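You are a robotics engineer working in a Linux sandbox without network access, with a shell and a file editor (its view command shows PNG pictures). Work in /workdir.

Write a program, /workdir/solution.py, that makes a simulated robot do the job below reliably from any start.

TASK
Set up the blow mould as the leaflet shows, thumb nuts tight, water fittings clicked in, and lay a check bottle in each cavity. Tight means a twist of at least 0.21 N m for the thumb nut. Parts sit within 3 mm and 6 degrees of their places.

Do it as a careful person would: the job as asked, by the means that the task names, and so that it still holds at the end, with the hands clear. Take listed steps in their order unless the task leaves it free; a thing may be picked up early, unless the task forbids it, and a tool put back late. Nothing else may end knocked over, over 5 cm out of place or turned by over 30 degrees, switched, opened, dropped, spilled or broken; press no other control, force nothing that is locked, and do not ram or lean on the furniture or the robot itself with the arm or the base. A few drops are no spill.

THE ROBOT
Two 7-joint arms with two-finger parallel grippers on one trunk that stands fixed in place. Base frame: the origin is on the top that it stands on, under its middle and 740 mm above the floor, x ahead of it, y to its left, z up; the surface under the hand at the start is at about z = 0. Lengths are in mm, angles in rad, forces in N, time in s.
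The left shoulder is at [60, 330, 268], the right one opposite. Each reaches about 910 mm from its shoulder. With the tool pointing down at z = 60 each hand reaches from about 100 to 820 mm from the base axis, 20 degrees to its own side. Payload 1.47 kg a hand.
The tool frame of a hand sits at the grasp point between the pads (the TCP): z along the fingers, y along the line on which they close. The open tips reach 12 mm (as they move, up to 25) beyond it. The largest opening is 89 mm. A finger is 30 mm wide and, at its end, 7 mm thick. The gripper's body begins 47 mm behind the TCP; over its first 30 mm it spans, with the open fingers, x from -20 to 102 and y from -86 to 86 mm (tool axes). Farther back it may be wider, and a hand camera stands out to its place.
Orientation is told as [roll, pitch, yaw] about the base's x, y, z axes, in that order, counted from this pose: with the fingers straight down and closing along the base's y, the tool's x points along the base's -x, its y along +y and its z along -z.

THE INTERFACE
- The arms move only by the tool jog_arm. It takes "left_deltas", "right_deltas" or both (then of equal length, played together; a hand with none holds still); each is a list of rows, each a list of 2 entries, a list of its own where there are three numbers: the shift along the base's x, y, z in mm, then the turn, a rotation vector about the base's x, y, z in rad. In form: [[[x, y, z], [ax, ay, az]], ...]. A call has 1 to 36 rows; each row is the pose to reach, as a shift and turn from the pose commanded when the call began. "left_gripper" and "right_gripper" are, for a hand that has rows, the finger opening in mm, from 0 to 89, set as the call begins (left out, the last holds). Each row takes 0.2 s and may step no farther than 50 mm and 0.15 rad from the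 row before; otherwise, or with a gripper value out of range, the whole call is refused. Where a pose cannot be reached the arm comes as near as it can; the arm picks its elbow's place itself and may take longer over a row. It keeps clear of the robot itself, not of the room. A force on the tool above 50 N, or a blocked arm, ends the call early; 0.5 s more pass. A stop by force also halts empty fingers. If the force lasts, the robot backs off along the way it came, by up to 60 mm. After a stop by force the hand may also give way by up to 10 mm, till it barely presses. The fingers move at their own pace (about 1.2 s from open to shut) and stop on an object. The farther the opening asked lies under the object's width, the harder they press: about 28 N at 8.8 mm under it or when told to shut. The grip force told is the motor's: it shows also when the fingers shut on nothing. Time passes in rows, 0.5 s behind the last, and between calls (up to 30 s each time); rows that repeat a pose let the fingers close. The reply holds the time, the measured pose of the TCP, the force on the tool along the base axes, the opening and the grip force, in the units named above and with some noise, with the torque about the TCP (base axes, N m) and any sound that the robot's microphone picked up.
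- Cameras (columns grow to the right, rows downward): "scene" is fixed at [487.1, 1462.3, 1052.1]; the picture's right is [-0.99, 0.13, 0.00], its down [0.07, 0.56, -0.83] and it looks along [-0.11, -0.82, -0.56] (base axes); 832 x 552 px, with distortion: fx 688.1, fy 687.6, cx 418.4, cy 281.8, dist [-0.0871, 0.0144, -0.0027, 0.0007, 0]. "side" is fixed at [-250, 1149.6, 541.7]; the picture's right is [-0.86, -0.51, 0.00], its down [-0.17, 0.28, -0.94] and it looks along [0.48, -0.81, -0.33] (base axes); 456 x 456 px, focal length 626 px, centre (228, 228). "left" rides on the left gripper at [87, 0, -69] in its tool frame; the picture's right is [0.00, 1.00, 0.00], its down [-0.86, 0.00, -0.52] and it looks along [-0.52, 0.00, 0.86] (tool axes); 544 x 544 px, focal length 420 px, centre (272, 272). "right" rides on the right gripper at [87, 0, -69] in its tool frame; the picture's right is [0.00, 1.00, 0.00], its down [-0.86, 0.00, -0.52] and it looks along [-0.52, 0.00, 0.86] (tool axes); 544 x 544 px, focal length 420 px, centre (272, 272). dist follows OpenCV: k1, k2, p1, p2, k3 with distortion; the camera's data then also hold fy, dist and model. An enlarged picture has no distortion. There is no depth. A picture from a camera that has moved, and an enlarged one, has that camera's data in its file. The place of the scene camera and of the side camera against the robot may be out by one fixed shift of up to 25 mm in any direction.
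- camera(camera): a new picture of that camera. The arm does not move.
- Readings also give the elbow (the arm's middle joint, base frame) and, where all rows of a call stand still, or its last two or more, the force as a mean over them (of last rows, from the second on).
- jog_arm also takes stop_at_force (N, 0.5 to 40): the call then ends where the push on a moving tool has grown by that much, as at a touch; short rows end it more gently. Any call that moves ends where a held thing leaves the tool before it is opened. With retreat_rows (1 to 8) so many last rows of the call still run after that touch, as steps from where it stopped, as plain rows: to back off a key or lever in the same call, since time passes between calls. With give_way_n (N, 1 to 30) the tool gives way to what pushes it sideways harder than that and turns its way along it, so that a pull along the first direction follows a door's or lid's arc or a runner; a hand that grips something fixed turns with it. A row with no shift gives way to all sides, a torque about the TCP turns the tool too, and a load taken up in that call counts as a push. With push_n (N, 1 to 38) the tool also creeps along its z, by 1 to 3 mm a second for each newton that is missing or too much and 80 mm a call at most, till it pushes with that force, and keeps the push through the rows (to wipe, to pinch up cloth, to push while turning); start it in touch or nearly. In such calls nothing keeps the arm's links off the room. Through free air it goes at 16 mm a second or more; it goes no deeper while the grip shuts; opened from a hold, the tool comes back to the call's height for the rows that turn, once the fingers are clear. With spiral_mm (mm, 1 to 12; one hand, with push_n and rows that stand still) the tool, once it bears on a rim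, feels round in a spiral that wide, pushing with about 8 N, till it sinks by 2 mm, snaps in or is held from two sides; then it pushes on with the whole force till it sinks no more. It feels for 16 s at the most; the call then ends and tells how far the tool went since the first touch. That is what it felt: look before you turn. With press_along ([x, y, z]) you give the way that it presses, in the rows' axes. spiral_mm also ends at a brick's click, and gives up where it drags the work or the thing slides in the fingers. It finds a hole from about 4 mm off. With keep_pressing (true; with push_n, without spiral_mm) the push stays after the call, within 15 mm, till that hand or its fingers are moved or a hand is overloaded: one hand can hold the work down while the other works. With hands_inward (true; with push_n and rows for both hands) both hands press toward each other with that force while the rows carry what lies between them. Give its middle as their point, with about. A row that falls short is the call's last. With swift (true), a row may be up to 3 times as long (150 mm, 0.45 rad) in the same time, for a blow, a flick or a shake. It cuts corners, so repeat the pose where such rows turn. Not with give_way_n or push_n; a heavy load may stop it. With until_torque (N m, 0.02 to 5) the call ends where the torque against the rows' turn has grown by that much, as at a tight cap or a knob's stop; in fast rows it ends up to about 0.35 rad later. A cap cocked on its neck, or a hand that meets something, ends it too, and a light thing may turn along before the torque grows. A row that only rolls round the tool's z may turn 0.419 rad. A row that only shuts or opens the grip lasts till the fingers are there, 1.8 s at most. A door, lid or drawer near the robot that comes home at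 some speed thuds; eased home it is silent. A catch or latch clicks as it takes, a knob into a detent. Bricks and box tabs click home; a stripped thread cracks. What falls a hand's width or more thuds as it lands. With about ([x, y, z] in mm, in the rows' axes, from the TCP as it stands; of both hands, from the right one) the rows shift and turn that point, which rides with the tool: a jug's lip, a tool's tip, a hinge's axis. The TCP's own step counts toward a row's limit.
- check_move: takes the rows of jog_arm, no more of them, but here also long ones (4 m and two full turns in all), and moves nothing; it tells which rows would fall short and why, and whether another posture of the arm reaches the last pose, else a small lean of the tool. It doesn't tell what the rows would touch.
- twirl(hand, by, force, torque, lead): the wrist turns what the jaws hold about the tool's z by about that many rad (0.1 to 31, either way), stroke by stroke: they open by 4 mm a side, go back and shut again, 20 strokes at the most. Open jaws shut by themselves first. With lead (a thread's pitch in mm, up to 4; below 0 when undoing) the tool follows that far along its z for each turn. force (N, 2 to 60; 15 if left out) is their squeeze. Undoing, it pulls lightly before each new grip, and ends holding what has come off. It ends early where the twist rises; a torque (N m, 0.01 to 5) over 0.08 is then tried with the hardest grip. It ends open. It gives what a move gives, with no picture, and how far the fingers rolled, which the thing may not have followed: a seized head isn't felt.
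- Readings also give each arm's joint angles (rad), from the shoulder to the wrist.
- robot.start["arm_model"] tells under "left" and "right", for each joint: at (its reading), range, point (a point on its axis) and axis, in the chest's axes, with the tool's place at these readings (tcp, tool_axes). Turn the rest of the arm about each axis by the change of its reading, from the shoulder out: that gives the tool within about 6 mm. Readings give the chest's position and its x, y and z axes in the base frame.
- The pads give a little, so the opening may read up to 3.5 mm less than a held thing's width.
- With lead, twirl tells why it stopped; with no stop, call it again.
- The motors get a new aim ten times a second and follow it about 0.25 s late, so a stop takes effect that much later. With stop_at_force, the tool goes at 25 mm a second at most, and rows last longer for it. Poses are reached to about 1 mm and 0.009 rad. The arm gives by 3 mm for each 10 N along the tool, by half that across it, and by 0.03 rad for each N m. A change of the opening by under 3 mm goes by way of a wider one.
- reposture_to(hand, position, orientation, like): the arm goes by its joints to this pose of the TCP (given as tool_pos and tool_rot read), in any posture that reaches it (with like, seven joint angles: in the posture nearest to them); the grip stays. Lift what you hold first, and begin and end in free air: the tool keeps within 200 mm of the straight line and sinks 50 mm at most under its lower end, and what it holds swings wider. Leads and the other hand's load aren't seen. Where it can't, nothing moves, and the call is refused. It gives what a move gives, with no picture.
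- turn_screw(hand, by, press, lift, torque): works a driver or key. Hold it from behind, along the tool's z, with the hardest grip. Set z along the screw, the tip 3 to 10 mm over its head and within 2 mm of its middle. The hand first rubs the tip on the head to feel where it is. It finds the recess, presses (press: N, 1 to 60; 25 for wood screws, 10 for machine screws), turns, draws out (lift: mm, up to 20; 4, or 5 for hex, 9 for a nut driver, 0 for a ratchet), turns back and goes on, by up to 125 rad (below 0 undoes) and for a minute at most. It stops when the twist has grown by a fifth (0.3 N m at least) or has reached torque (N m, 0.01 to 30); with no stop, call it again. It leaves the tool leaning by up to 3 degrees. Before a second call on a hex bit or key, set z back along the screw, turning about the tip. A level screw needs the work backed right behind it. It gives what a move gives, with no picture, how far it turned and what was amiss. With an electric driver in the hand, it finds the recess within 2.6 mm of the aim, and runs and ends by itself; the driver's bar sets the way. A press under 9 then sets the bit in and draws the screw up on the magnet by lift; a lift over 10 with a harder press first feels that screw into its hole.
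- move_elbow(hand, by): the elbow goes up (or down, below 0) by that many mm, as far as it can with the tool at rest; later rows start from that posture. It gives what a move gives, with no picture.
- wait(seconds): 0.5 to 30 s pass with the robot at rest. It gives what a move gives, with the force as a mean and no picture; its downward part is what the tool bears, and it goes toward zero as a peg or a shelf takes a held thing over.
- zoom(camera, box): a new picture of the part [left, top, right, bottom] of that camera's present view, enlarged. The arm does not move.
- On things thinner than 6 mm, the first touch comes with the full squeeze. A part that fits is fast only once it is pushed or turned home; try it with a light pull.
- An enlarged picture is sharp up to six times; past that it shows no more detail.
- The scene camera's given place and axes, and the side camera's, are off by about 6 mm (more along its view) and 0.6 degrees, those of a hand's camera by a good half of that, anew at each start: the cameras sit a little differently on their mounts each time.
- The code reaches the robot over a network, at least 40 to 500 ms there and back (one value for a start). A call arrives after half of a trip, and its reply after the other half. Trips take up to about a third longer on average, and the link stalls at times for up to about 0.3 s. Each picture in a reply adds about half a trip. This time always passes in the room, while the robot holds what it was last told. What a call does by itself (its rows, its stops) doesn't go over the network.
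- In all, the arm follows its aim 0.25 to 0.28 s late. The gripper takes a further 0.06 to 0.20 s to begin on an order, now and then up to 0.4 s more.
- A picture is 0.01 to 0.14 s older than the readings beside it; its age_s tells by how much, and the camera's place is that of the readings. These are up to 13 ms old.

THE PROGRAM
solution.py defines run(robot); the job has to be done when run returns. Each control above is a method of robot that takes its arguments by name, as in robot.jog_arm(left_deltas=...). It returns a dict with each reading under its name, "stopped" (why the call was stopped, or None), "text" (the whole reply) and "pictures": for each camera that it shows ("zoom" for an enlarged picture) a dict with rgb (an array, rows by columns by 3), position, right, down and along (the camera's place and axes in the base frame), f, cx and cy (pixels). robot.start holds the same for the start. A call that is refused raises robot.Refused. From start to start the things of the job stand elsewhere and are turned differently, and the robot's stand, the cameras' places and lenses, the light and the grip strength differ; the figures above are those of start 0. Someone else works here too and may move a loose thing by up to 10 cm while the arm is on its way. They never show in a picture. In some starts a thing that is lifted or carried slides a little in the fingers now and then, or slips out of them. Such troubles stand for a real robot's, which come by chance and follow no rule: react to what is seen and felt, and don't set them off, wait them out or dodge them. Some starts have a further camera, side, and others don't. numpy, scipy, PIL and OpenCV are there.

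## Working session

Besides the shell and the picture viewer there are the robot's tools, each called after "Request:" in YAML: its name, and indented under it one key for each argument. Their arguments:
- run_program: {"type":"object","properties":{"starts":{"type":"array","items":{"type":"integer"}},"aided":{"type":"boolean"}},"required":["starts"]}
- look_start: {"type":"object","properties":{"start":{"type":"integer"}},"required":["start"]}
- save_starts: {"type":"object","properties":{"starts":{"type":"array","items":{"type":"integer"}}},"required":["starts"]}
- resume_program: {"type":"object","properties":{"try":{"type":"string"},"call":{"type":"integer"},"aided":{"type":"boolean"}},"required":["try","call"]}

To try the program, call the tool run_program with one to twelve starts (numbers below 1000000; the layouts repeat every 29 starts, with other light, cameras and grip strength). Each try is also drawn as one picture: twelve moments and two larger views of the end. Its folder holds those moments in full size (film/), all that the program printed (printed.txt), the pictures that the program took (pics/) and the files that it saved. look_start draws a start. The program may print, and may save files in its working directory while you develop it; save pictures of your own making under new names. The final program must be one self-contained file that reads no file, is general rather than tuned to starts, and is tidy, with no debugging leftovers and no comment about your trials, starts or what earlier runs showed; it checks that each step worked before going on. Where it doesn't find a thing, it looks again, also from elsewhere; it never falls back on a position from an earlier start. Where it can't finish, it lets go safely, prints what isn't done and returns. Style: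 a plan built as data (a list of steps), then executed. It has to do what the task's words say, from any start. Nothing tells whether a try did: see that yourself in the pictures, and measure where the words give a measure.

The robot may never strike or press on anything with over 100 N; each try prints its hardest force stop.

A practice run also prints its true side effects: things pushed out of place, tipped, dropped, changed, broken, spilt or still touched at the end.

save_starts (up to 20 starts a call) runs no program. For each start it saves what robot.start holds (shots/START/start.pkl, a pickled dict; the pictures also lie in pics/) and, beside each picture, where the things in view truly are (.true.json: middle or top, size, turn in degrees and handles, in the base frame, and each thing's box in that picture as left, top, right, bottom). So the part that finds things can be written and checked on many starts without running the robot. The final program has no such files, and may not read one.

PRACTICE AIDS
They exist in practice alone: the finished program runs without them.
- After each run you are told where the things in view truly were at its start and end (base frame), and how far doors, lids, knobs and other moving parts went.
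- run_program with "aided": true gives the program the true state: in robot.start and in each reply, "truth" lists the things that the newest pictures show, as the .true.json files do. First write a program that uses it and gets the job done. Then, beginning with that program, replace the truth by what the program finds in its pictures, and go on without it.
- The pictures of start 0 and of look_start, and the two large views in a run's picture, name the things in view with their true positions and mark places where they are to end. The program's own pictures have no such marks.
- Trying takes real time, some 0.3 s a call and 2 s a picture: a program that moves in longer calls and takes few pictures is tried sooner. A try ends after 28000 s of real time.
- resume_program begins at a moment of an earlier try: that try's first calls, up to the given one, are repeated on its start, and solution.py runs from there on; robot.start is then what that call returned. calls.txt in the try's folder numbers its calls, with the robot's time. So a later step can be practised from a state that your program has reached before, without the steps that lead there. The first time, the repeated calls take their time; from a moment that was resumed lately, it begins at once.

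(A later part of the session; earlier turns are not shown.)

```bash
cd /workdir; ls; wc -l dev/src/*.py
```

```text
dev
pics
runs
shots
solution.py
start0
v
  243 dev/src/10_geometry.py
  131 dev/src/20_things.py
  216 dev/src/30_fit.py
  252 dev/src/35_search.py
  115 dev/src/40_arm.py
  252 dev/src/50_rig.py
  268 dev/src/60_look.py
  163 dev/src/70_grasp.py
  188 dev/src/80_work.py
   42 dev/src/90_plan.py
   11 dev/src/95_run.py
 1881 total
```

```bash
cd /workdir; cat dev/src/10*.py dev/src/20*.py
```

```text
"""Set up the blow mould as its leaflet shows. Lengths in mm, angles in rad, forces in N.

The hand cameras are calibrated on the mould. Every thing is then found by fitting the edges of
its model to pictures, and the same models keep the hands clear of the room. PLAN, at the end,
lists the steps.
"""
import contextlib
import functools
import itertools
from collections import namedtuple
from dataclasses import dataclass

import cv2
import numpy as np
from numpy.lib.stride_tricks import sliding_window_view
from numpy.linalg import inv, norm
from scipy.optimize import least_squares
from scipy.spatial.transform import Rotation

X, Y, Z = np.eye(3)
HANDS = ("left", "right")


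class Trouble(Exception):
    """Something did not go as it should."""


class Lost(Trouble):
    """A thing is no longer where it was taken to be."""

    def __init__(self, thing, how):
        super().__init__(f"the {thing.kind.name} {how}")
        self.thing = thing


# ---------------------------------------------------------------- poses

def turn(rotvec):
    return Rotation.from_rotvec(rotvec).as_matrix()


def rotvec(matrix):
    return Rotation.from_matrix(matrix).as_rotvec()


def frame(origin=(0, 0, 0), axes=np.eye(3)):
    pose = np.eye(4)
    pose[:3, :3], pose[:3, 3] = axes, origin
    return pose


def apply(pose, points):
    """Points moved by a pose, or by each of a stack of poses."""
    moved = np.asarray(points, float) @ np.swapaxes(pose[..., :3, :3], -1, -2)
    return moved + (pose[:3, 3] if pose.ndim == 2 else pose[..., None, :3, 3])


def shifted(pose, by):
    pose = pose.copy()
    pose[..., :3, 3] += by
    return pose


def turned(pose, by, about):
    spin = turn(by)
    return frame(about + spin @ (pose[:3, 3] - about), spin @ pose[:3, :3])


def between(a, b, share=0.5):
    spin = rotvec(b[:3, :3] @ a[:3, :3].T)
    return shifted(turned(a, share * spin, a[:3, 3]), share * (b - a)[:3, 3])


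def unit(v):
    v = np.asarray(v, float)
    return v / np.maximum(norm(v, axis=-1, keepdims=True), 1e-9)


def angle(a, b):
    return float(np.arccos(np.clip(unit(a) @ unit(b), -1, 1)))


def swing(a, b):
    """The shortest rotation vector that takes direction a to direction b."""
    axis = np.cross(a, b)
    if norm(axis) < 1e-9:
        axis = np.cross(a, X if abs(a[0]) < 0.9 else Y)
    return unit(axis) * angle(a, b)


def yaw_of(pose):
    return float(np.arctan2(pose[1, 0], pose[0, 0]))


def grid(xs, ys, zs):
    return np.stack(np.meshgrid(xs, ys, zs, indexing="ij"), -1).reshape(-1, 3).astype(float)


def steps(low, high, pitch):
    return np.linspace(low, high, int(np.ceil((high - low) / pitch)) + 1)


def sphere(count):
    """Evenly spread directions."""
    k = np.arange(count)
    z, t = 1 - (2 * k + 1) / count, k * np.pi * (3 - np.sqrt(5))
    return np.column_stack([np.sqrt(1 - z ** 2) * np.cos(t), np.sqrt(1 - z ** 2) * np.sin(t), z])


def circle(count):
    return (np.arange(count) + 0.5) * 2 * np.pi / count


# ---------------------------------------------------------------- shapes

def line(a, b, pitch):
    """Points along a straight edge, each followed by its direction."""
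    a, b = np.asarray(a, float), np.asarray(b, float)
    count = max(1, round(norm(b - a) / pitch))
    points = a + np.outer((np.arange(count) + 0.5) / count, b - a)
    return np.hstack([points, np.tile(unit(b - a), (count, 1))])


def ring(centre, radius, pitch, u=X, v=Y):
    t = circle(max(12, round(2 * np.pi * radius / pitch)))[:, None]
    return np.hstack([centre + radius * (np.cos(t) * u + np.sin(t) * v), np.cos(t) * v - np.sin(t) * u])


class Box:
    def __init__(self, xs, ys, zs):
        self.low, self.high = np.sort([xs, ys, zs]).T.astype(float)
        self.corners = grid(xs, ys, zs)

    def distance(self, points):
        over = np.maximum(self.low - points, points - self.high)
        a, b, c = over[..., 0], over[..., 1], over[..., 2]
        outside = np.sqrt(np.maximum(a, 0) ** 2 + np.maximum(b, 0) ** 2 + np.maximum(c, 0) ** 2)
        return outside + np.minimum(np.maximum(np.maximum(a, b), c), 0)

    def edges(self, pitch):
        return [line(a, b, pitch) for a, b in itertools.combinations(self.corners, 2) if (a != b).sum() == 1]

    def limbs(self, eye, pitch):
        return []

    def skin(self, pitch):
        points = grid(*(steps(a, b, pitch) for a, b in zip(self.low, self.high)))
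        return points[self.distance(points) > -1e-6]


class Cone:
    """A cylinder or truncated cone from height h0 (radius r0) to h1 (radius r1) along an axis."""

    def __init__(self, h0, h1, r0, r1=None, at=(0, 0, 0), axis=Z):
        self.h0, self.h1, self.r0, self.r1 = h0, h1, r0, r0 if r1 is None else r1
        self.at, self.axis, self.u, self.v = np.asarray(at, float), axis, np.roll(axis, 1), np.roll(axis, 2)
        self.ends = [(self.at + self.h0 * axis, self.r0), (self.at + self.h1 * axis, self.r1)]
        self.corners = np.vstack(self.edges(2.5))[:, :3]

    def distance(self, points):
        d = points - self.at
        h = d @ self.axis
        radial = np.hypot(d @ self.u, d @ self.v) - np.interp(h, (self.h0, self.h1), (self.r0, self.r1))
        axial = np.maximum(self.h0 - h, h - self.h1)
        return np.hypot(np.maximum(radial, 0), np.maximum(axial, 0)) + np.minimum(np.maximum(radial, axial), 0)

    def edges(self, pitch):
        return [ring(centre, radius, pitch, self.u, self.v) for centre, radius in self.ends]

    def limbs(self, eye, pitch):
        """The two lines along which the mantle turns away from the eye."""
        d = eye - self.at
        radius = self.r0 + (self.r1 - self.r0) * (d @ self.axis - self.h0) / (self.h1 - self.h0)
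        off_axis = np.hypot(d @ self.u, d @ self.v)
        if abs(radius) >= off_axis:
            return []
        middle, half = np.arctan2(d @ self.v, d @ self.u), np.arccos(radius / off_axis)
        ways = [np.cos(t) * self.u + np.sin(t) * self.v for t in (middle - half, middle + half)]
        return [line(*(centre + r * way for centre, r in self.ends), pitch) for way in ways]

    def skin(self, pitch):
        heights = steps(self.h0, self.h1, pitch)
        radii = np.interp(heights, (self.h0, self.h1), (self.r0, self.r1))
        return np.vstack([ring(self.at + h * self.axis, r, pitch, self.u, self.v)[:, :3]
                          for h, r in zip(heights, radii)])


def lathe(profile, **where):
    """Cones through the (height, radius) points of a profile."""
    return [Cone(h0, h1, r0, r1, **where) for (h0, r0), (h1, r1) in zip(profile, profile[1:]) if h1 > h0]


class Shape:
    """Solids less hollows, with the edges that a camera can see of them."""

    def __init__(self, solids, hollows=(), marks=(), pitch=2.0, clear=False):
        self.solids, self.hollows, self.pitch, self.clear = solids, hollows, pitch, clear
        self.corners = np.vstack([s.corners for s in solids])
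        self.low, self.high = self.corners.min(0), self.corners.max(0)
        self.middle = (self.low + self.high) / 2
        self.radius = norm(self.corners - self.middle, axis=1).max()
        edges = np.vstack([e for piece in (*solids, *hollows) for e in piece.edges(pitch)])
        edges = edges[np.unique(edges[:, :3].round(2), axis=0, return_index=True)[1]]
        self.creases = np.vstack([edges[self.is_crease(edges)], *marks])
        self.skin = np.vstack([s.skin(max(3.0, 1.5 * pitch)) for s in solids])
        self.skin = self.skin[self.distance(self.skin) < 0.05]

    def bulk_distance(self, points):
        return np.minimum.reduce([s.distance(points) for s in self.solids])

    def distance(self, points):
        d = self.bulk_distance(points)
        for hollow in self.hollows:
            d = np.maximum(d, -hollow.distance(points))
        return d

    def is_crease(self, edges):
        u = unit(np.cross(edges[:, 3:], (0.31, 0.53, 0.79)))[:, None]
        v, t = np.cross(edges[:, None, 3:], u), circle(48)[:, None]
        filled = (self.distance(edges[:, None, :3] + 0.15 * (np.cos(t) * u + np.sin(t) * v)) < 0).mean(1)
        return (abs(filled - 0.5) > 0.08) & (abs(filled - 0.5) < 0.45)

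    def hides(self, points, eye):
        """Which points the shape hides from the eye, all in its own frame."""
        ways = unit(eye - points)
        nearest = ((self.middle - points) * ways).sum(1)
        near = norm(points + nearest[:, None] * ways - self.middle, axis=1) < self.radius + 0.1
        hidden = np.zeros(len(points), bool)
        active = np.flatnonzero(near)
        along = np.maximum(0.4, nearest - self.radius)
        while len(active):
            d = self.distance(points[active] + along[active, None] * ways[active])
            hidden[active] = d < -0.02
            along[active] += np.maximum(d, np.minimum(0.6 * along[active], 2.5))
            active = active[~hidden[active] & (along[active] < nearest[active] + self.radius)]
        return hidden

    def outline(self, eye):
        """The edge points, with their directions, that an eye in the shape's frame sees."""
        edges = np.vstack([self.creases, *(e for s in self.solids for e in s.limbs(eye, self.pitch))])
        if self.clear:
            edges = edges[~self.hides(edges[:, :3], 2 * edges[:, :3] - eye)]
        return edges[~self.hides(edges[:, :3], eye)]
# ---------------------------------------------------------------- the things of the job

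SIDES = (1, -1)
MOULD_TOP, POCKET_FLOOR, POCKET_END, POCKET_Y = 40.0, 24.6, 68.1, 67.9
STUD_X, STUD_TOP, PORT_X, GUIDE_X, HOLE_Y = 68.1, 58.2, -80.0, 28.0, 128.0
INSERT_HEIGHT, INSERT_WIDTH, STEP_HEIGHT = 38.0, 55.9, 15.5

# A way to take hold: the jaws' closing axis, the width, and points that lie midway between the faces.
Hold = namedtuple("Hold", "axis width patch")


@dataclass(eq=False)
class Kind:
    name: str
    shape: Shape
    colour: str = "grey"
    count: int = 1
    holds: tuple = ()
    likes: tuple = (np.eye(4),)     # the turns that leave it looking the same
    rests: tuple = ()               # its directions that may point up where it is let go, the usual one first
    is_round: bool = False
    berth: float = 0.0              # the room to leave around it


@dataclass(eq=False)
class Thing:
    kind: Kind
    pose: np.ndarray
    views: tuple = ()
    merit: float = 0.0
    placed: bool = False
    rechecked: bool = False     # it was doubted once, and then found in the same place

    @property
    def shape(self):
        return self.kind.shape

    @property
    def middle(self):
        return apply(self.pose, self.shape.middle)

    @property
    def is_level(self):
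        """Whether it rests in its usual way."""
        return abs((self.pose[:3, :3] @ self.kind.rests[0])[2] - 1) < 0.003


def bore(low, high, radius, **where):
    """A hole with a rim at each end."""
    return [Cone(low, high, radius, **where), Cone(low - 0.3, high + 0.3, radius, **where)]


def insert_kind(name, colour, block, step, cavity, flat_ends):
    sides, length = (-INSERT_WIDTH / 2, INSERT_WIDTH / 2), 2 * max(map(abs, block))
    solids = [Box(xs, sides, (0, height)) for xs, height in ((block, INSERT_HEIGHT), (step, STEP_HEIGHT)) if xs]
    where = dict(at=Z * INSERT_HEIGHT, axis=X)
    mouths = [Cone(x - 0.3, x + 0.3, r, **where) for x, r in cavity if x in block]
    lips = [line((a, s * r, INSERT_HEIGHT), (b, s * q, INSERT_HEIGHT), 2)
            for (a, r), (b, q) in zip(cavity, cavity[1:]) for s in SIDES]
    across = grid(steps(*block, 2), [0], steps(0, INSERT_HEIGHT, 2))
    along = grid([0], steps(*sides, 2), steps(0, STEP_HEIGHT - 1, 2))
    holds = tuple(hold for s in SIDES for hold in (Hold(s * Y, INSERT_WIDTH, across), Hold(s * X, length, along)))
    likes = (np.eye(4),) if step else (np.eye(4), frame(axes=turn(Z * np.pi)))
    return Kind(name, Shape(solids, lathe(cavity, **where) + mouths, lips), colour, 2, holds, likes,
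                (Z, *(-end for end in flat_ends)))


def round_kind(name, colour, count, profile, hollows, gripped, width, rests, **looks):
    holds = (Hold(Y, width, grid([0], [0], steps(*gripped, 1))),)
    likes = tuple(frame(axes=turn(Z * t)) for t in np.arange(24) * np.pi / 12)
    return Kind(name, Shape(lathe(profile), hollows, **{"pitch": 1.0, **looks}), colour, count, holds, likes,
                rests, True)


def fitting_kind(colour):
    profile = [(0, 3.8), (0.9, 4.7), (11, 4.7), (11, 8.87), (16, 8.87), (16, 8.45), (35.9, 8.45)]
    return round_kind(f"{colour} water fitting", colour, 1, profile, bore(20, 35.9, 2.9), (17, 35), 17.0, (Z, X))


def mould_shape():
    solids = [Box((-100, 100), (-150, 150), (0, MOULD_TOP)), Box((-70, 70), (-170, 170), (0, 8))]
    hollows, marks = [], []
    for s in SIDES:
        solids += lathe([(MOULD_TOP, 3.8), (STUD_TOP - 1.7, 3.8), (STUD_TOP, 2.9)], at=(s * STUD_X, 0, 0))
        solids += [Cone(8, 12.5, 7.3, at=(x, s * 161, 0)) for x in (-50, 50)]
        across = (s * POCKET_Y - 28.5, s * POCKET_Y + 28.5)
        hollows += [Box((-POCKET_END, POCKET_END), across, (POCKET_FLOOR, z)) for z in (MOULD_TOP, MOULD_TOP + 1)]
        for x, radius in ((GUIDE_X, 6.1), (-GUIDE_X, 6.1), (PORT_X, 5.1)):
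            hollows += bore(25, MOULD_TOP, radius, at=(x, s * HOLE_Y, 0))
        marks += [ring(np.array([PORT_X, s * HOLE_Y, MOULD_TOP]), radius, 2) for radius in (9.5, 13.8)]
    return Shape(solids, hollows, marks, pitch=3.0)


def tray_shape():
    solids = [Box((-120, 120), (-105, 105), (0, 18))]
    solids += [Box((40, 84), (y - 2.6, y + 2.6), (18, 24.5)) for y in (-59, -21, 21, 59)]
    solids += [Cone(18, 26, 2.7, at=(-80, y, 0)) for y in (26, 78)]
    holes = [(-24.5, y, 6.2) for y in (-78, -26, 26, 78)] + [(-80, y, 5.2) for y in (-78, -26)]
    return Shape(solids, [c for x, y, r in holes for c in bore(6, 18, r, at=(x, y, 0))], pitch=3.0)


BASE = insert_kind("base insert", "orange", (-2.86, 18.85), (-18.85, -2.86),
                   [(10.7, 0), (10.7, 19.5), (15.3, 24), (18.85, 24)], [X])
NECK = insert_kind("neck insert", "grey", (-23.35, 7.4), (7.4, 23.35),
                   [(-23.35, 24.3), (-14.9, 17), (4.25, 17), (4.25, 10.9), (7.4, 10.9)], [-X])
BODY = insert_kind("body insert", "grey", (-24.9, 24.9), None, [(-24.9, 23.9), (24.9, 23.9)], [X, -X])
BAR = Kind("clamp bar", Shape([Box((-15, 15), (-105, 105), (-4, 4))], bore(-4, 4, 4.9), pitch=3.0), "grey", 2,
           (Hold(X, 30.0, grid([0], steps(-16, 16, 2), steps(-4, 4, 1))),),
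           tuple(frame(axes=turn(axis * np.pi)) for axis in (0 * Z, X, Y, Z)), (Z, -Z))
NUT = round_kind("thumb nut", "brass", 2, [(0, 8), (4, 8), (4, 13.7), (14, 13.7)], bore(0, 14, 4.4),
                 (4, 14), 27.4, (Z, unit(Z + X), X, -Z))
PIN = round_kind("guide pin", "grey", 2, [(0, 4.8), (1, 5.8), (12.8, 5.8), (12.8, 9.9), (16.8, 9.9), (16.8, 6.95),
                                          (51.5, 6.95), (55.2, 4.7)], [], (18, 51), 14.0, (Z, X))
BUSH = round_kind("guide bush", "brass", 2, [(0, 4.8), (1.1, 5.85), (12.9, 5.85), (12.9, 9.9), (34.9, 9.9)],
                  bore(15, 34.9, 7.25), (13, 35), 20.0, (Z, X))
BLUE, RED = fitting_kind("blue"), fitting_kind("red")
BOTTLE = round_kind("check bottle", "clear", 2, [(0, 19), (4.6, 23.2), (58.9, 23.2), (65.5, 16.6), (84.5, 16.6)], [],
                    (15, 55), 46.7, (X,), pitch=2.0, clear=True)
SMALL_KINDS = (BASE, NECK, BODY, NUT, PIN, BUSH, BLUE, RED, BOTTLE)

MOULD = Kind("mould", mould_shape())
TRAY = Kind("tray", tray_shape())
BAR_REST = Kind("bar rest", Shape([Box((-55, 55), (s * 65, s * 75), (0, 12)) for s in SIDES]
                                  + [Box((-5.5, 5.5), (-65, 65), (0, 5))], pitch=3.0))
LEAFLET = Kind("leaflet", Shape([Box((0, 3), (-210, 210), (0, 300))], pitch=8.0), berth=4)
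LEAFLET_LEAN = turn(Y * np.radians(30))
ARM_COLUMN = Kind("arm column", Shape([Cone(0, 9, 63), Cone(9, 268, 46), Box((-112, -40), (-26, 26), (12, 56))],
                                      pitch=8.0), berth=14)
POLE = Kind("camera pole", Shape([Cone(0, 55, 49), Cone(55, 90, 36), Box((-130, 66), (-32, 32), (85, 110)),
                                  Box((-75, 20), (-20, 20), (110, 350)), Box((-170, -25), (-20, 20), (350, 900))],
                                 pitch=8.0), berth=4)
```

```bash
cd /workdir; cat dev/src/30*.py dev/src/35*.py
```

```text
# ---------------------------------------------------------------- pictures and edge fitting

def in_sight(points, eyes, things):
    """Which points none of the things hides from the eye, or from each point's own eye."""
    seen = np.ones(len(points), bool)
    for thing in things:
        back = inv(thing.pose)
        seen &= ~thing.shape.hides(apply(back, points), apply(back, eyes))
    return seen


def sample(image, pixels):
    return cv2.remap(image, pixels.astype(np.float32), None, cv2.INTER_CUBIC, borderMode=cv2.BORDER_REPLICATE)


@dataclass(eq=False)
class Camera:
    """What is learnt of a hand camera: how it sits on its mount, and the bench's tint in its pictures."""
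    correction: np.ndarray
    tint: np.ndarray = None


class View:
    """A picture with the pose of its camera (axes: right, down, along) and what of the robot screens it."""

    def __init__(self, picture, camera, screens=(), balls=()):
        axes = np.column_stack([picture["right"], picture["down"], picture["along"]])
        self.given, self.camera = frame(picture["position"], turn(rotvec(axes))), camera
        self.f, self.centre = picture["f"], np.array([picture["cx"], picture["cy"]]) - 0.5
        self.rgb, self.screens, self.balls = picture["rgb"], screens, balls

    @property
    def pose(self):
        return self.given @ self.camera.correction

    @property
    def eye(self):
        return self.pose[:3, 3]

    def local(self, points):
        return (points - self.eye) @ self.pose[:3, :3]

    def project(self, points):
        p = self.local(points)
        return self.centre + self.f * p[..., :2] / np.maximum(p[..., 2:], 1.0)

    def scale(self, point):
        """Pixels to a mm at that point."""
        return self.f / max(self.local(point)[2], 1.0)

    def ray(self, pixel):
        xy = (np.asarray(pixel, float) - self.centre) / self.f
        return unit(np.concatenate([xy, np.ones_like(xy[..., :1])], -1) @ self.pose[:3, :3].T)

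    def on_level(self, pixel, height):
        ray = self.ray(pixel)
        return self.eye + ray * (height - self.eye[2]) / np.minimum(ray[..., 2:], -1e-3)

    def holds(self, pixels, border=3):
        return ((pixels > border) & (pixels < np.array(self.rgb.shape[1::-1]) - 1 - border)).all(-1)

    def sees(self, points, others=()):
        return self.holds(self.project(points)) & in_sight(points, self.eye, (*self.screens, *others))

    def silhouette(self, things, margin=0.0):
        """The pixels that the things cover, grown by a margin in mm."""
        mask = np.zeros(self.rgb.shape[:2], np.uint8)
        for thing in things:
            for solid in thing.shape.solids:
                corners = apply(thing.pose, solid.corners)
                if self.local(corners)[:, 2].max() > 1:
                    hull = cv2.convexHull(self.project(corners).clip(-9000, 9000).round().astype(np.int32))
                    cv2.fillConvexPoly(mask, hull, 1)
                    cv2.polylines(mask, [hull], True, 1, int(min(1 + 2 * margin * self.scale(corners.mean(0)), 60)))
        return mask > 0

    @property
    def chroma(self):
        logs = np.log(cv2.GaussianBlur(self.rgb.astype(np.float32), (0, 0), 0.8) + 6)
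        return logs[..., [0, 2]] - logs[..., 1:2]

    @property
    @functools.lru_cache(12)
    def colours(self):
        """A mask for each colour, judged against the bench."""
        redder, bluer = np.moveaxis(self.chroma - self.camera.tint, -1, 0)
        cooler = 0.85 * bluer - 0.53 * redder
        red = (redder > 0.3) & (redder > -1.9 * bluer)
        orange = (cooler < -0.27) & (redder > -0.45 * bluer) & ~red
        masks = dict(red=red, orange=orange, brass=(bluer < -0.22) & (redder < -0.45 * bluer),
                     blue=(cooler > 0.55) & (redder < -0.3), grey=(cooler > 0.09) & (cooler < 0.55) & ~red)
        masks["bench"] = np.hypot(redder, bluer) < 0.09
        masks["clear"] = masks["grey"] | masks["bench"]
        return masks

    @functools.lru_cache(10)
    def blurred(self, sigma):
        return cv2.GaussianBlur(np.sqrt(self.rgb.astype(np.float32) + 8) * 20, (0, 0), sigma)

    def tones(self, sigma):
        """The picture smoothed by about sigma, on a scale that lifts the contrast of dark faces, and that sigma."""
        sigma = 0.8 * 1.5 ** round(np.log(max(sigma, 0.8) / 0.8) / np.log(1.5))
        return self.blurred(sigma), sigma

    def visible_edges(self, shape, pose, others=()):
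        edges = shape.outline(apply(inv(pose), self.eye))
        return edges[self.sees(apply(pose, edges[:, :3]), others)]

    def normals(self, edges, pose):
        points = apply(pose, edges[:, :3])
        pixels = self.project(points)
        way = unit(self.project(points + 0.1 * edges[:, 3:] @ pose[:3, :3].T) - pixels)
        return points, pixels, way[:, ::-1] * (1, -1)

    def find_edges(self, pixels, normals, reach):
        """Offset (pixels) and strength (0 to 1) of the likeliest edge across each model point."""
        image, sigma = self.tones(reach / 7)
        offsets = np.linspace(-reach, reach, 29)
        spots = pixels[:, None] + offsets[:, None] * normals[:, None]
        sideways = (normals[:, ::-1] * (1, -1))[:, None] * 1.5 * sigma
        profile = sum(sample(image, spots + k * sideways) for k in (-1, 0, 1)) / 3
        pitch = offsets[1] - offsets[0]
        slope = norm(profile[:, 2:] - profile[:, :-2], axis=2) / (2 * pitch) * np.hypot(sigma, 1)
        before, here, after = slope[:, :-2], slope[:, 1:-1], slope[:, 2:]
        peaks = (here > before) & (here >= after)
        merit = peaks * here / (here + 8) * np.exp(-(offsets[2:-2] / reach) ** 2 * 1.5)
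        best = np.arange(len(pixels)), merit.argmax(1)
        a, b, c = before[best], here[best], after[best]
        offset = offsets[2:-2][best[1]] + pitch * np.clip(0.5 * (a - c) / (a - 2 * b + c - 1e-6), -1, 1)
        return offset, peaks[best] * b ** 2 / (b ** 2 + 9)

    def pulls(self, edges, pose, reach):
        """Each edge point, its gradient (mm across the edge for each mm of shift), its miss and weight."""
        points, pixels, normals = self.normals(edges, pose)
        p = self.local(points)
        scale = self.f / np.median(p[:, 2])
        reach_px = max(reach * scale, 3.0)
        offset, strength = self.find_edges(pixels, normals, reach_px)
        gradient = np.column_stack([normals, -(normals * p[:, :2]).sum(1) / p[:, 2]]) * self.f / p[:, 2:] / scale
        weight = strength / (1 + (offset / (0.25 * reach_px)) ** 2)
        return points, gradient @ self.pose[:3, :3].T, offset / scale, weight


ON_LEVEL = np.diag([9, 9, 0, 0, 0, 0.2])
ANYHOW = np.diag([9, 9, 9, 0.4, 0.4, 0.4])


def scan(shape, pose, candidates, views, slack, others=()):
    """That one of a stack of candidates near a pose whose edges the views show best, to within slack mm."""
    scores = np.zeros(len(candidates))
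    for view in views:
        edges = view.visible_edges(shape, pose, others)
        edges = edges[::1 + len(edges) // 400]
        if len(edges):
            image, sigma = view.tones(slack * view.scale(apply(pose, shape.middle)))
            pixels, across = view.project(apply(candidates, edges[:, :3])), sigma * view.normals(edges, pose)[2]
            step = norm(sample(image, pixels + across) - sample(image, pixels - across), axis=-1)
            scores += (step / (step + 8)).sum(1)
    return candidates[scores.argmax()]


def refine(shape, pose, views, freedom, others=(), reaches=(2.5, 1.6, 1.0, 0.6, 0.4)):
    """Pull a pose onto the pictures' edges. The columns of freedom are its likely shifts and turns."""
    moved = np.zeros(6)
    for reach in reaches:
        seen = [(view, view.visible_edges(shape, pose, others)) for view in views]
        for _ in range(3):
            about = apply(pose, shape.middle)
            lhs, rhs = np.eye(6), -moved
            for view, edges in seen:
                if len(edges) > 5:
                    points, gradient, miss, weight = view.pulls(edges, pose, reach)
                    rows = np.hstack([gradient, np.cross(points - about, gradient)]) @ freedom
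                    weight = weight / max(reach, 0.6) ** 2
                    lhs, rhs = lhs + rows.T @ (rows * weight[:, None]), rhs + rows.T @ (miss * weight)
            step = np.linalg.solve(lhs, rhs)
            moved += step
            step = freedom @ step
            pose = shifted(turned(pose, step[3:], about), step[:3])
    return pose


def agreement(shape, pose, views, others=(), within=0.35):
    """The share of the model's visible edges that the pictures show."""
    votes = [np.zeros(8)]
    for view in views:
        edges = view.visible_edges(shape, pose, others)
        if len(edges):
            _, pixels, normals = view.normals(edges, pose)
            slack = max(within * view.scale(apply(pose, shape.middle)), 0.9)
            offset, strength = view.find_edges(pixels, normals, 3.5 * slack)
            votes.append(strength * np.exp(-0.5 * (offset / slack) ** 2))
    return float(np.concatenate(votes).mean())


def adjust_camera(shape, pose, views):
    """Fit a camera's mount to its pictures of a level shape. Gives the shape's pose, if enough of them agree."""
    camera, sightings = views[0].camera, []
    for view in views:
        shifts = grid(*[steps(-16, 16, 2)] * 2, [0]) @ view.pose[:3, :3].T
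        own = scan(shape, pose, shifted(np.tile(pose, (len(shifts), 1, 1)), shifts), [view], 2)
        own = refine(shape, own, [view], ANYHOW, (), (5, 5, 3, 3, 2, 1.2, 0.8, 0.8))
        marks = view.visible_edges(shape, own)[::10, :3]
        if len(marks) > 15 and agreement(shape, own, [view]) > 0.65:
            sightings.append((view, marks, view.project(apply(own, marks))))

    def misses(p):
        camera.correction = frame(p[:3], turn(p[3:6] / 300))
        trial = pose @ frame((p[6], p[7], 0), turn(Z * p[8] / 300))
        return np.concatenate([0.05 * p] + [(view.project(apply(trial, marks)) - pixels).ravel()
                                            for view, marks, pixels in sightings])

    best = least_squares(misses, np.zeros(9), loss="soft_l1", f_scale=0.4).x
    if len(sightings) < 3 or np.median(abs(misses(best))) > 0.6:
        return None
    return pose @ frame((best[6], best[7], 0), turn(Z * best[8] / 300))
# ---------------------------------------------------------------- searching pictures

SIGHTS = sphere(200)
BEARINGS = 8
DOUBTFUL, LIKELY, CERTAIN = 0.42, 0.56, 0.68     # merits of a fit


def bench_tint(views):
    """The chroma of the bench, which is the warmest of the large surfaces."""
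    chroma = np.vstack([view.chroma[::4, ::4].reshape(-1, 2) for view in views])
    warmth = chroma[:, 0] - chroma[:, 1]
    low, high = np.percentile(warmth, (80, 93))
    guess = np.median(chroma[(warmth >= low) & (warmth <= high)], axis=0)
    return np.median(chroma[norm(chroma - guess, axis=1) < 0.07], axis=0)


def robot_mask(view):
    """The pixels that show the robot's arms and fingers."""
    mask = view.silhouette(view.screens, 3).astype(np.uint8)
    for centre, radius in view.balls:
        rim = centre + (radius + 18) * SIGHTS
        rim = rim[view.local(rim)[:, 2] > 20]
        if len(rim):
            cv2.fillConvexPoly(mask, cv2.convexHull(view.project(rim).round().astype(np.int32)), 1)
    return mask > 0


class Overview:
    """Several pictures of the bench, read as maps."""
    PITCH = 3.0

    def __init__(self, views):
        self.views = views
        self.xs, self.ys = np.arange(-150, 850, self.PITCH), np.arange(-1050, 1050, self.PITCH)
        self.clear = [~robot_mask(view) for view in views]

    def share(self, colour, height):
        """How much each spot at that height looks of that colour, from -1 to 1; 0 where it is not seen."""
        spots = grid(self.xs, self.ys, [height]).reshape(len(self.xs), -1, 3)
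        votes, seen = 0, 0
        for view, clear in zip(self.views, self.clear):
            layers = np.dstack([clear * (2.0 * view.colours[colour] - 1), clear]).astype(np.float32)
            layers = cv2.remap(layers, view.project(spots).astype(np.float32), None, cv2.INTER_LINEAR)
            votes, seen = votes + layers[..., 0], seen + layers[..., 1]
        return votes / np.maximum(seen, 1)

    def bench(self):
        """The lowest and the highest x and y at which the bench is seen."""
        mask = cv2.morphologyEx((self.share("bench", 0) > 0.3).astype(np.uint8), cv2.MORPH_OPEN, np.ones((5, 5)))
        return np.percentile(np.column_stack([self.xs[rows], self.ys[columns]]), (0.05, 99.95), axis=0)

    def oblongs(self, length, width, height, taken=()):
        """The level poses, best first, at which a grey oblong lies apart from the things already taken."""
        grey = self.share("grey", height)
        spots = grid(self.xs, self.ys, [0]).reshape(*grey.shape, 3)
        for thing in taken:
            local = apply(inv(thing.pose), spots)[..., :2]
            grey[((local > thing.shape.low[:2] - 5) & (local < thing.shape.high[:2] + 5)).all(-1)] = -0.5
        half = int(np.hypot(length, width) / 2 / self.PITCH) + 5
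        offsets = grid(*[np.arange(-half, half + 1) * self.PITCH] * 2, [0]).reshape(2 * half + 1, -1, 3)
        scores, yaws = [], steps(-0.2, 0.2, 0.04)
        for yaw in yaws:
            outside = (abs(offsets @ turn(Z * yaw))[..., :2] - (length / 2, width / 2)).max(-1)
            inner, rim = outside < 0, (outside > 0) & (outside < 10)
            scores.append(cv2.filter2D(grey, -1, inner / inner.sum() - rim / rim.sum(), borderType=cv2.BORDER_CONSTANT))
        best, best_yaw = np.max(scores, 0), np.argmax(scores, 0)
        for _ in range(5):
            peak = np.unravel_index(best.argmax(), best.shape)
            yield frame(spots[peak], turn(Z * yaws[best_yaw[peak]]))
            best[norm(spots - spots[peak], axis=-1) < min(length, width)] = -2


def unexplained(view, room, bench):
    """For each colour, and for sharp edges, the pixels on the bench that the known things do not account for."""
    plain = room.all_of(MOULD, TRAY, BAR, BAR_REST)
    known_edges, scale = np.zeros(view.rgb.shape[:2], np.uint8), view.scale(view.eye * (1, 1, 0))
    for thing in plain:
        for pixel in view.project(apply(thing.pose, view.visible_edges(thing.shape, thing.pose)[:, :3])):
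            cv2.circle(known_edges, pixel.round().astype(int).tolist(), 1, 1, -1)
    to_edge = cv2.distanceTransform(1 - known_edges, cv2.DIST_L2, 3) / scale
    ground = view.on_level(np.indices(known_edges.shape)[::-1].transpose(1, 2, 0), 0)[..., :2]
    free = ((ground > bench[0] + 6) & (ground < bench[1] - 6)).all(-1) & ~robot_mask(view)
    free &= ~view.silhouette(room.besides(*plain, *room.all_of(NECK, BODY)), 4)
    beside_inserts = ~view.silhouette(room.all_of(NECK, BODY), 4)
    tones = view.tones(1)[0]
    slope = np.hypot(*(norm(cv2.Sobel(tones, -1, *way), axis=-1) for way in ((1, 0), (0, 1)))) / 8
    masks = {colour: view.colours[colour] & (to_edge > 2) for colour in ("blue", "red", "orange", "brass")}
    masks["grey"] = view.colours["grey"] & ~view.silhouette(plain, 3) & beside_inserts
    masks["sharp"] = (slope > 20) & (to_edge > 3) & beside_inserts
    return {cue: mask & free for cue, mask in masks.items()}


def blobs(view, mask):
    """The area in square mm and the middle pixel of each patch of a mask."""
    scale = view.scale(view.eye * (1, 1, 0))
    joined = cv2.morphologyEx(mask.astype(np.uint8), cv2.MORPH_CLOSE, np.ones((1 + 2 * round(2 * scale),) * 2))
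    joined = cv2.morphologyEx(joined, cv2.MORPH_OPEN, np.ones((3, 3)))
    _, _, stats, middles = cv2.connectedComponentsWithStats(joined)
    return [(area / scale ** 2, middle) for area, middle in zip(stats[1:, cv2.CC_STAT_AREA], middles[1:])]


@functools.cache
def template(shape, sight):
    """Some of the edge points, about the shape's middle, that are seen from one direction."""
    edges = shape.outline(shape.middle + 330 * SIGHTS[sight])
    return edges[np.linspace(0, len(edges) - 1, 130).astype(int)] - (*shape.middle, 0, 0, 0)


def clues(view, colour, centre, pitch, half):
    """Maps around a point, pitch mm to a pixel: edges for each bearing, then the colour."""
    step = view.scale(centre) * pitch
    warp = np.column_stack([np.eye(2) * step, view.project(centre) - half * step])

    def patch(image):
        return cv2.warpAffine(image, warp, (2 * half + 1,) * 2, flags=cv2.INTER_LINEAR | cv2.WARP_INVERSE_MAP,
                              borderMode=cv2.BORDER_REPLICATE)

    tones = patch(view.tones(0.4 * step)[0])
    across, down = cv2.Sobel(tones, -1, 1, 0, ksize=1), cv2.Sobel(tones, -1, 0, 1, ksize=1)
    energy = (across ** 2 + down ** 2).sum(-1)
    maps = []
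    for t in np.arange(BEARINGS) * np.pi / BEARINGS:
        along = ((np.cos(t) * across + np.sin(t) * down) ** 2).sum(-1)
        response = (along / (energy + 1)) ** 4 * energy / (energy + 14 ** 2)
        maps.append(0.5 * response + 0.5 * cv2.dilate(response, np.ones((3, 3))))
    maps.append(patch(cv2.blur(view.colours[colour].astype(np.float32), (1 + int(step),) * 2)))
    return np.array(maps, np.float32)


def guesses(kind, turns, spots, views, count):
    """The poses, with the kind's middle at one of the spots, whose edges and colour suit the views best."""
    shape, centre = kind.shape, spots.mean(0)
    pitch = match_pitch(shape)
    totals = []
    for view in views:
        step = view.scale(centre) * pitch
        offsets = np.round((view.project(spots) - view.project(centre)) / step).astype(int)
        span, rim = abs(offsets).max(), int(1.3 * shape.radius / pitch) + 1
        windows = sliding_window_view(clues(view, kind.colour, centre, pitch, span + rim), (2 * span + 1,) * 2, (1, 2))
        flatten = (view.project(centre + np.eye(3)) - view.project(centre)) / step
        sights = (turns.transpose(0, 2, 1) @ unit(view.eye - centre) @ SIGHTS.T).argmax(1)
        totals.append((windows, (offsets[:, 1] + span) * (2 * span + 1) + offsets[:, 0] + span, flatten, sights, rim))
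    found = []
    for i, spin in enumerate(turns):
        score = 0
        for windows, where, flatten, sights, rim in totals:
            edges, to_map = template(shape, sights[i]), spin.T @ flatten
            pixels, ways = edges[:, :3] @ to_map, edges[:, 3:] @ to_map
            bearing = np.round(np.arctan2(ways[:, 0], -ways[:, 1]) * BEARINGS / np.pi).astype(int) % BEARINGS
            pixels = np.round(np.vstack([pixels, 0.75 * pixels[::4]])).astype(int).clip(-rim, rim) + rim
            layer = np.append(bearing, np.full(len(pixels) - len(bearing), BEARINGS))
            score = score + windows[layer, pixels[:, 1], pixels[:, 0]].mean(0).ravel()[where]
        found.append((score.max(), frame(spots[score.argmax()] - spin @ shape.middle, spin)))
    poses = []
    for _, pose in sorted(found, key=lambda item: -item[0]):
        if all(np.greater(mismatch(kind, pose, other), (4 * pitch, 0.4)).any() for other in poses):
            poses.append(pose)
        if len(poses) == count:
            break
    return poses


def match_pitch(shape):
    return max(1.0, shape.radius / 18)


def mismatch(kind, a, b):
    """The distance and the angle between two poses of a kind, leaving out turns that do not show."""
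    distance = norm(apply(a, kind.shape.middle) - apply(b, kind.shape.middle))
    if kind.is_round:
        return distance, angle(a[:3, 2], b[:3, 2])
    return distance, min(norm(rotvec((inv(a) @ b @ like)[:3, :3])) for like in kind.likes)


def attitudes(kind, usual):
    """Turns in which a kind may lie: as it usually rests, or any."""
    if usual:
        ups, yaws = kind.rests[:1], circle(1 if kind.is_round and kind.rests[0] @ Z else 36)
    elif kind.is_round:
        return turn([swing(Z, axis) for axis in sphere(400)])
    else:
        ups, yaws = [*np.eye(3), *-np.eye(3), *sphere(140)], circle(30)
    return np.array([turn(Z * yaw) @ turn(swing(up, Z)) for up in ups for yaw in yaws])


def merit(thing, views, room):
    """How well a thing explains the views, from about 0 to 1."""
    others = room.besides(thing)
    if any(other.kind is thing.kind and norm(other.middle - thing.middle) < 9 for other in others):
        return 0.0
    edges = agreement(thing.shape, thing.pose, views, others)
    inside, spill = [], []
    for view in views:
        colour, body = view.colours[thing.kind.colour], view.silhouette([thing])
        free = ~view.silhouette([*others, *view.screens], 1)
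        rim = view.silhouette([thing], 6) & ~view.silhouette([thing], 2) & free
        inside.append(colour[body].sum() / (body.sum() + 1))
        spill.append((view.colours["grey"] if thing.kind is BOTTLE else colour)[rim].sum() / (rim.sum() + 500))
    gap = room.touch(thing)
    unreal = 0.04 * max(0, gap - 1.5) + 0.09 * max(0, -gap - 1.5)
    return edges - max(0, 0.35 - np.mean(inside)) - 0.5 * np.mean(spill) - unreal


def settle(thing, views, room):
    """Set a thing that is nearly level exactly so, on what it rests on."""
    up = thing.pose[:3, :3] @ thing.kind.rests[0]
    if angle(up, Z) < 0.07:
        level = Thing(thing.kind, turned(thing.pose, swing(up, Z), thing.middle))
        lowest = apply(level.pose, level.shape.skin)[:, 2].min()
        if abs(lowest) < 1.5:
            level.pose = shifted(level.pose, -Z * lowest)
        others = room.besides(thing)
        level.pose = refine(level.shape, level.pose, views, ON_LEVEL, others, (0.8, 0.5, 0.4))
        if agreement(level.shape, level.pose, views, others) > agreement(thing.shape, thing.pose, views, others) - 0.03:
            thing.pose = level.pose


def polish(thing, views, room):
    """Refit a thing from nearby poses, as its fit may have caught on a highlight or a shadow."""
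    for jolt in np.random.default_rng(0).normal(size=(16, 6)) * np.repeat((2.2, 0.08), 3):
        pose = shifted(turned(thing.pose, jolt[3:], thing.middle), jolt[:3])
        rival = Thing(thing.kind, refine(thing.shape, pose, views, ANYHOW, room.things, (2.2, 1.3, 0.7, 0.4)))
        rival.merit = merit(rival, views, room)
        if rival.merit > thing.merit:
            thing.pose, thing.merit = rival.pose, rival.merit


def identify(kinds, point, views, room):
    """The thing of one of the kinds that best explains the views near a point, if any does at all."""
    found = []
    for usual in (True, False):
        for kind in kinds:
            pitch, reach = match_pitch(kind.shape), 14 + 0.5 * kind.shape.radius
            spots = point + grid(*[np.arange(-reach, reach, 1.3 * pitch)] * 3)
            spots = spots[(spots[:, 2] > 3) & (room.distance(spots, reach=99) < kind.shape.radius + 2)]
            for pose in guesses(kind, attitudes(kind, usual), spots, views, 2 if usual else 6) if len(spots) else ():
                reaches = np.geomspace(2 * pitch, 0.5, 5)
                found.append(Thing(kind, refine(kind.shape, pose, views, ANYHOW, room.things, reaches), tuple(views)))
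                found[-1].merit = merit(found[-1], views, room)
        found = sorted(found, key=lambda thing: -thing.merit)[:3]
        if found and found[0].merit > CERTAIN:
            break
    else:
        for thing in found:
            if thing.merit > DOUBTFUL - 0.08:
                polish(thing, views, room)
    best = max(found, key=lambda thing: thing.merit, default=None)
    if best is None or best.merit < DOUBTFUL:
        return None
    settle(best, views, room)
    return best
```

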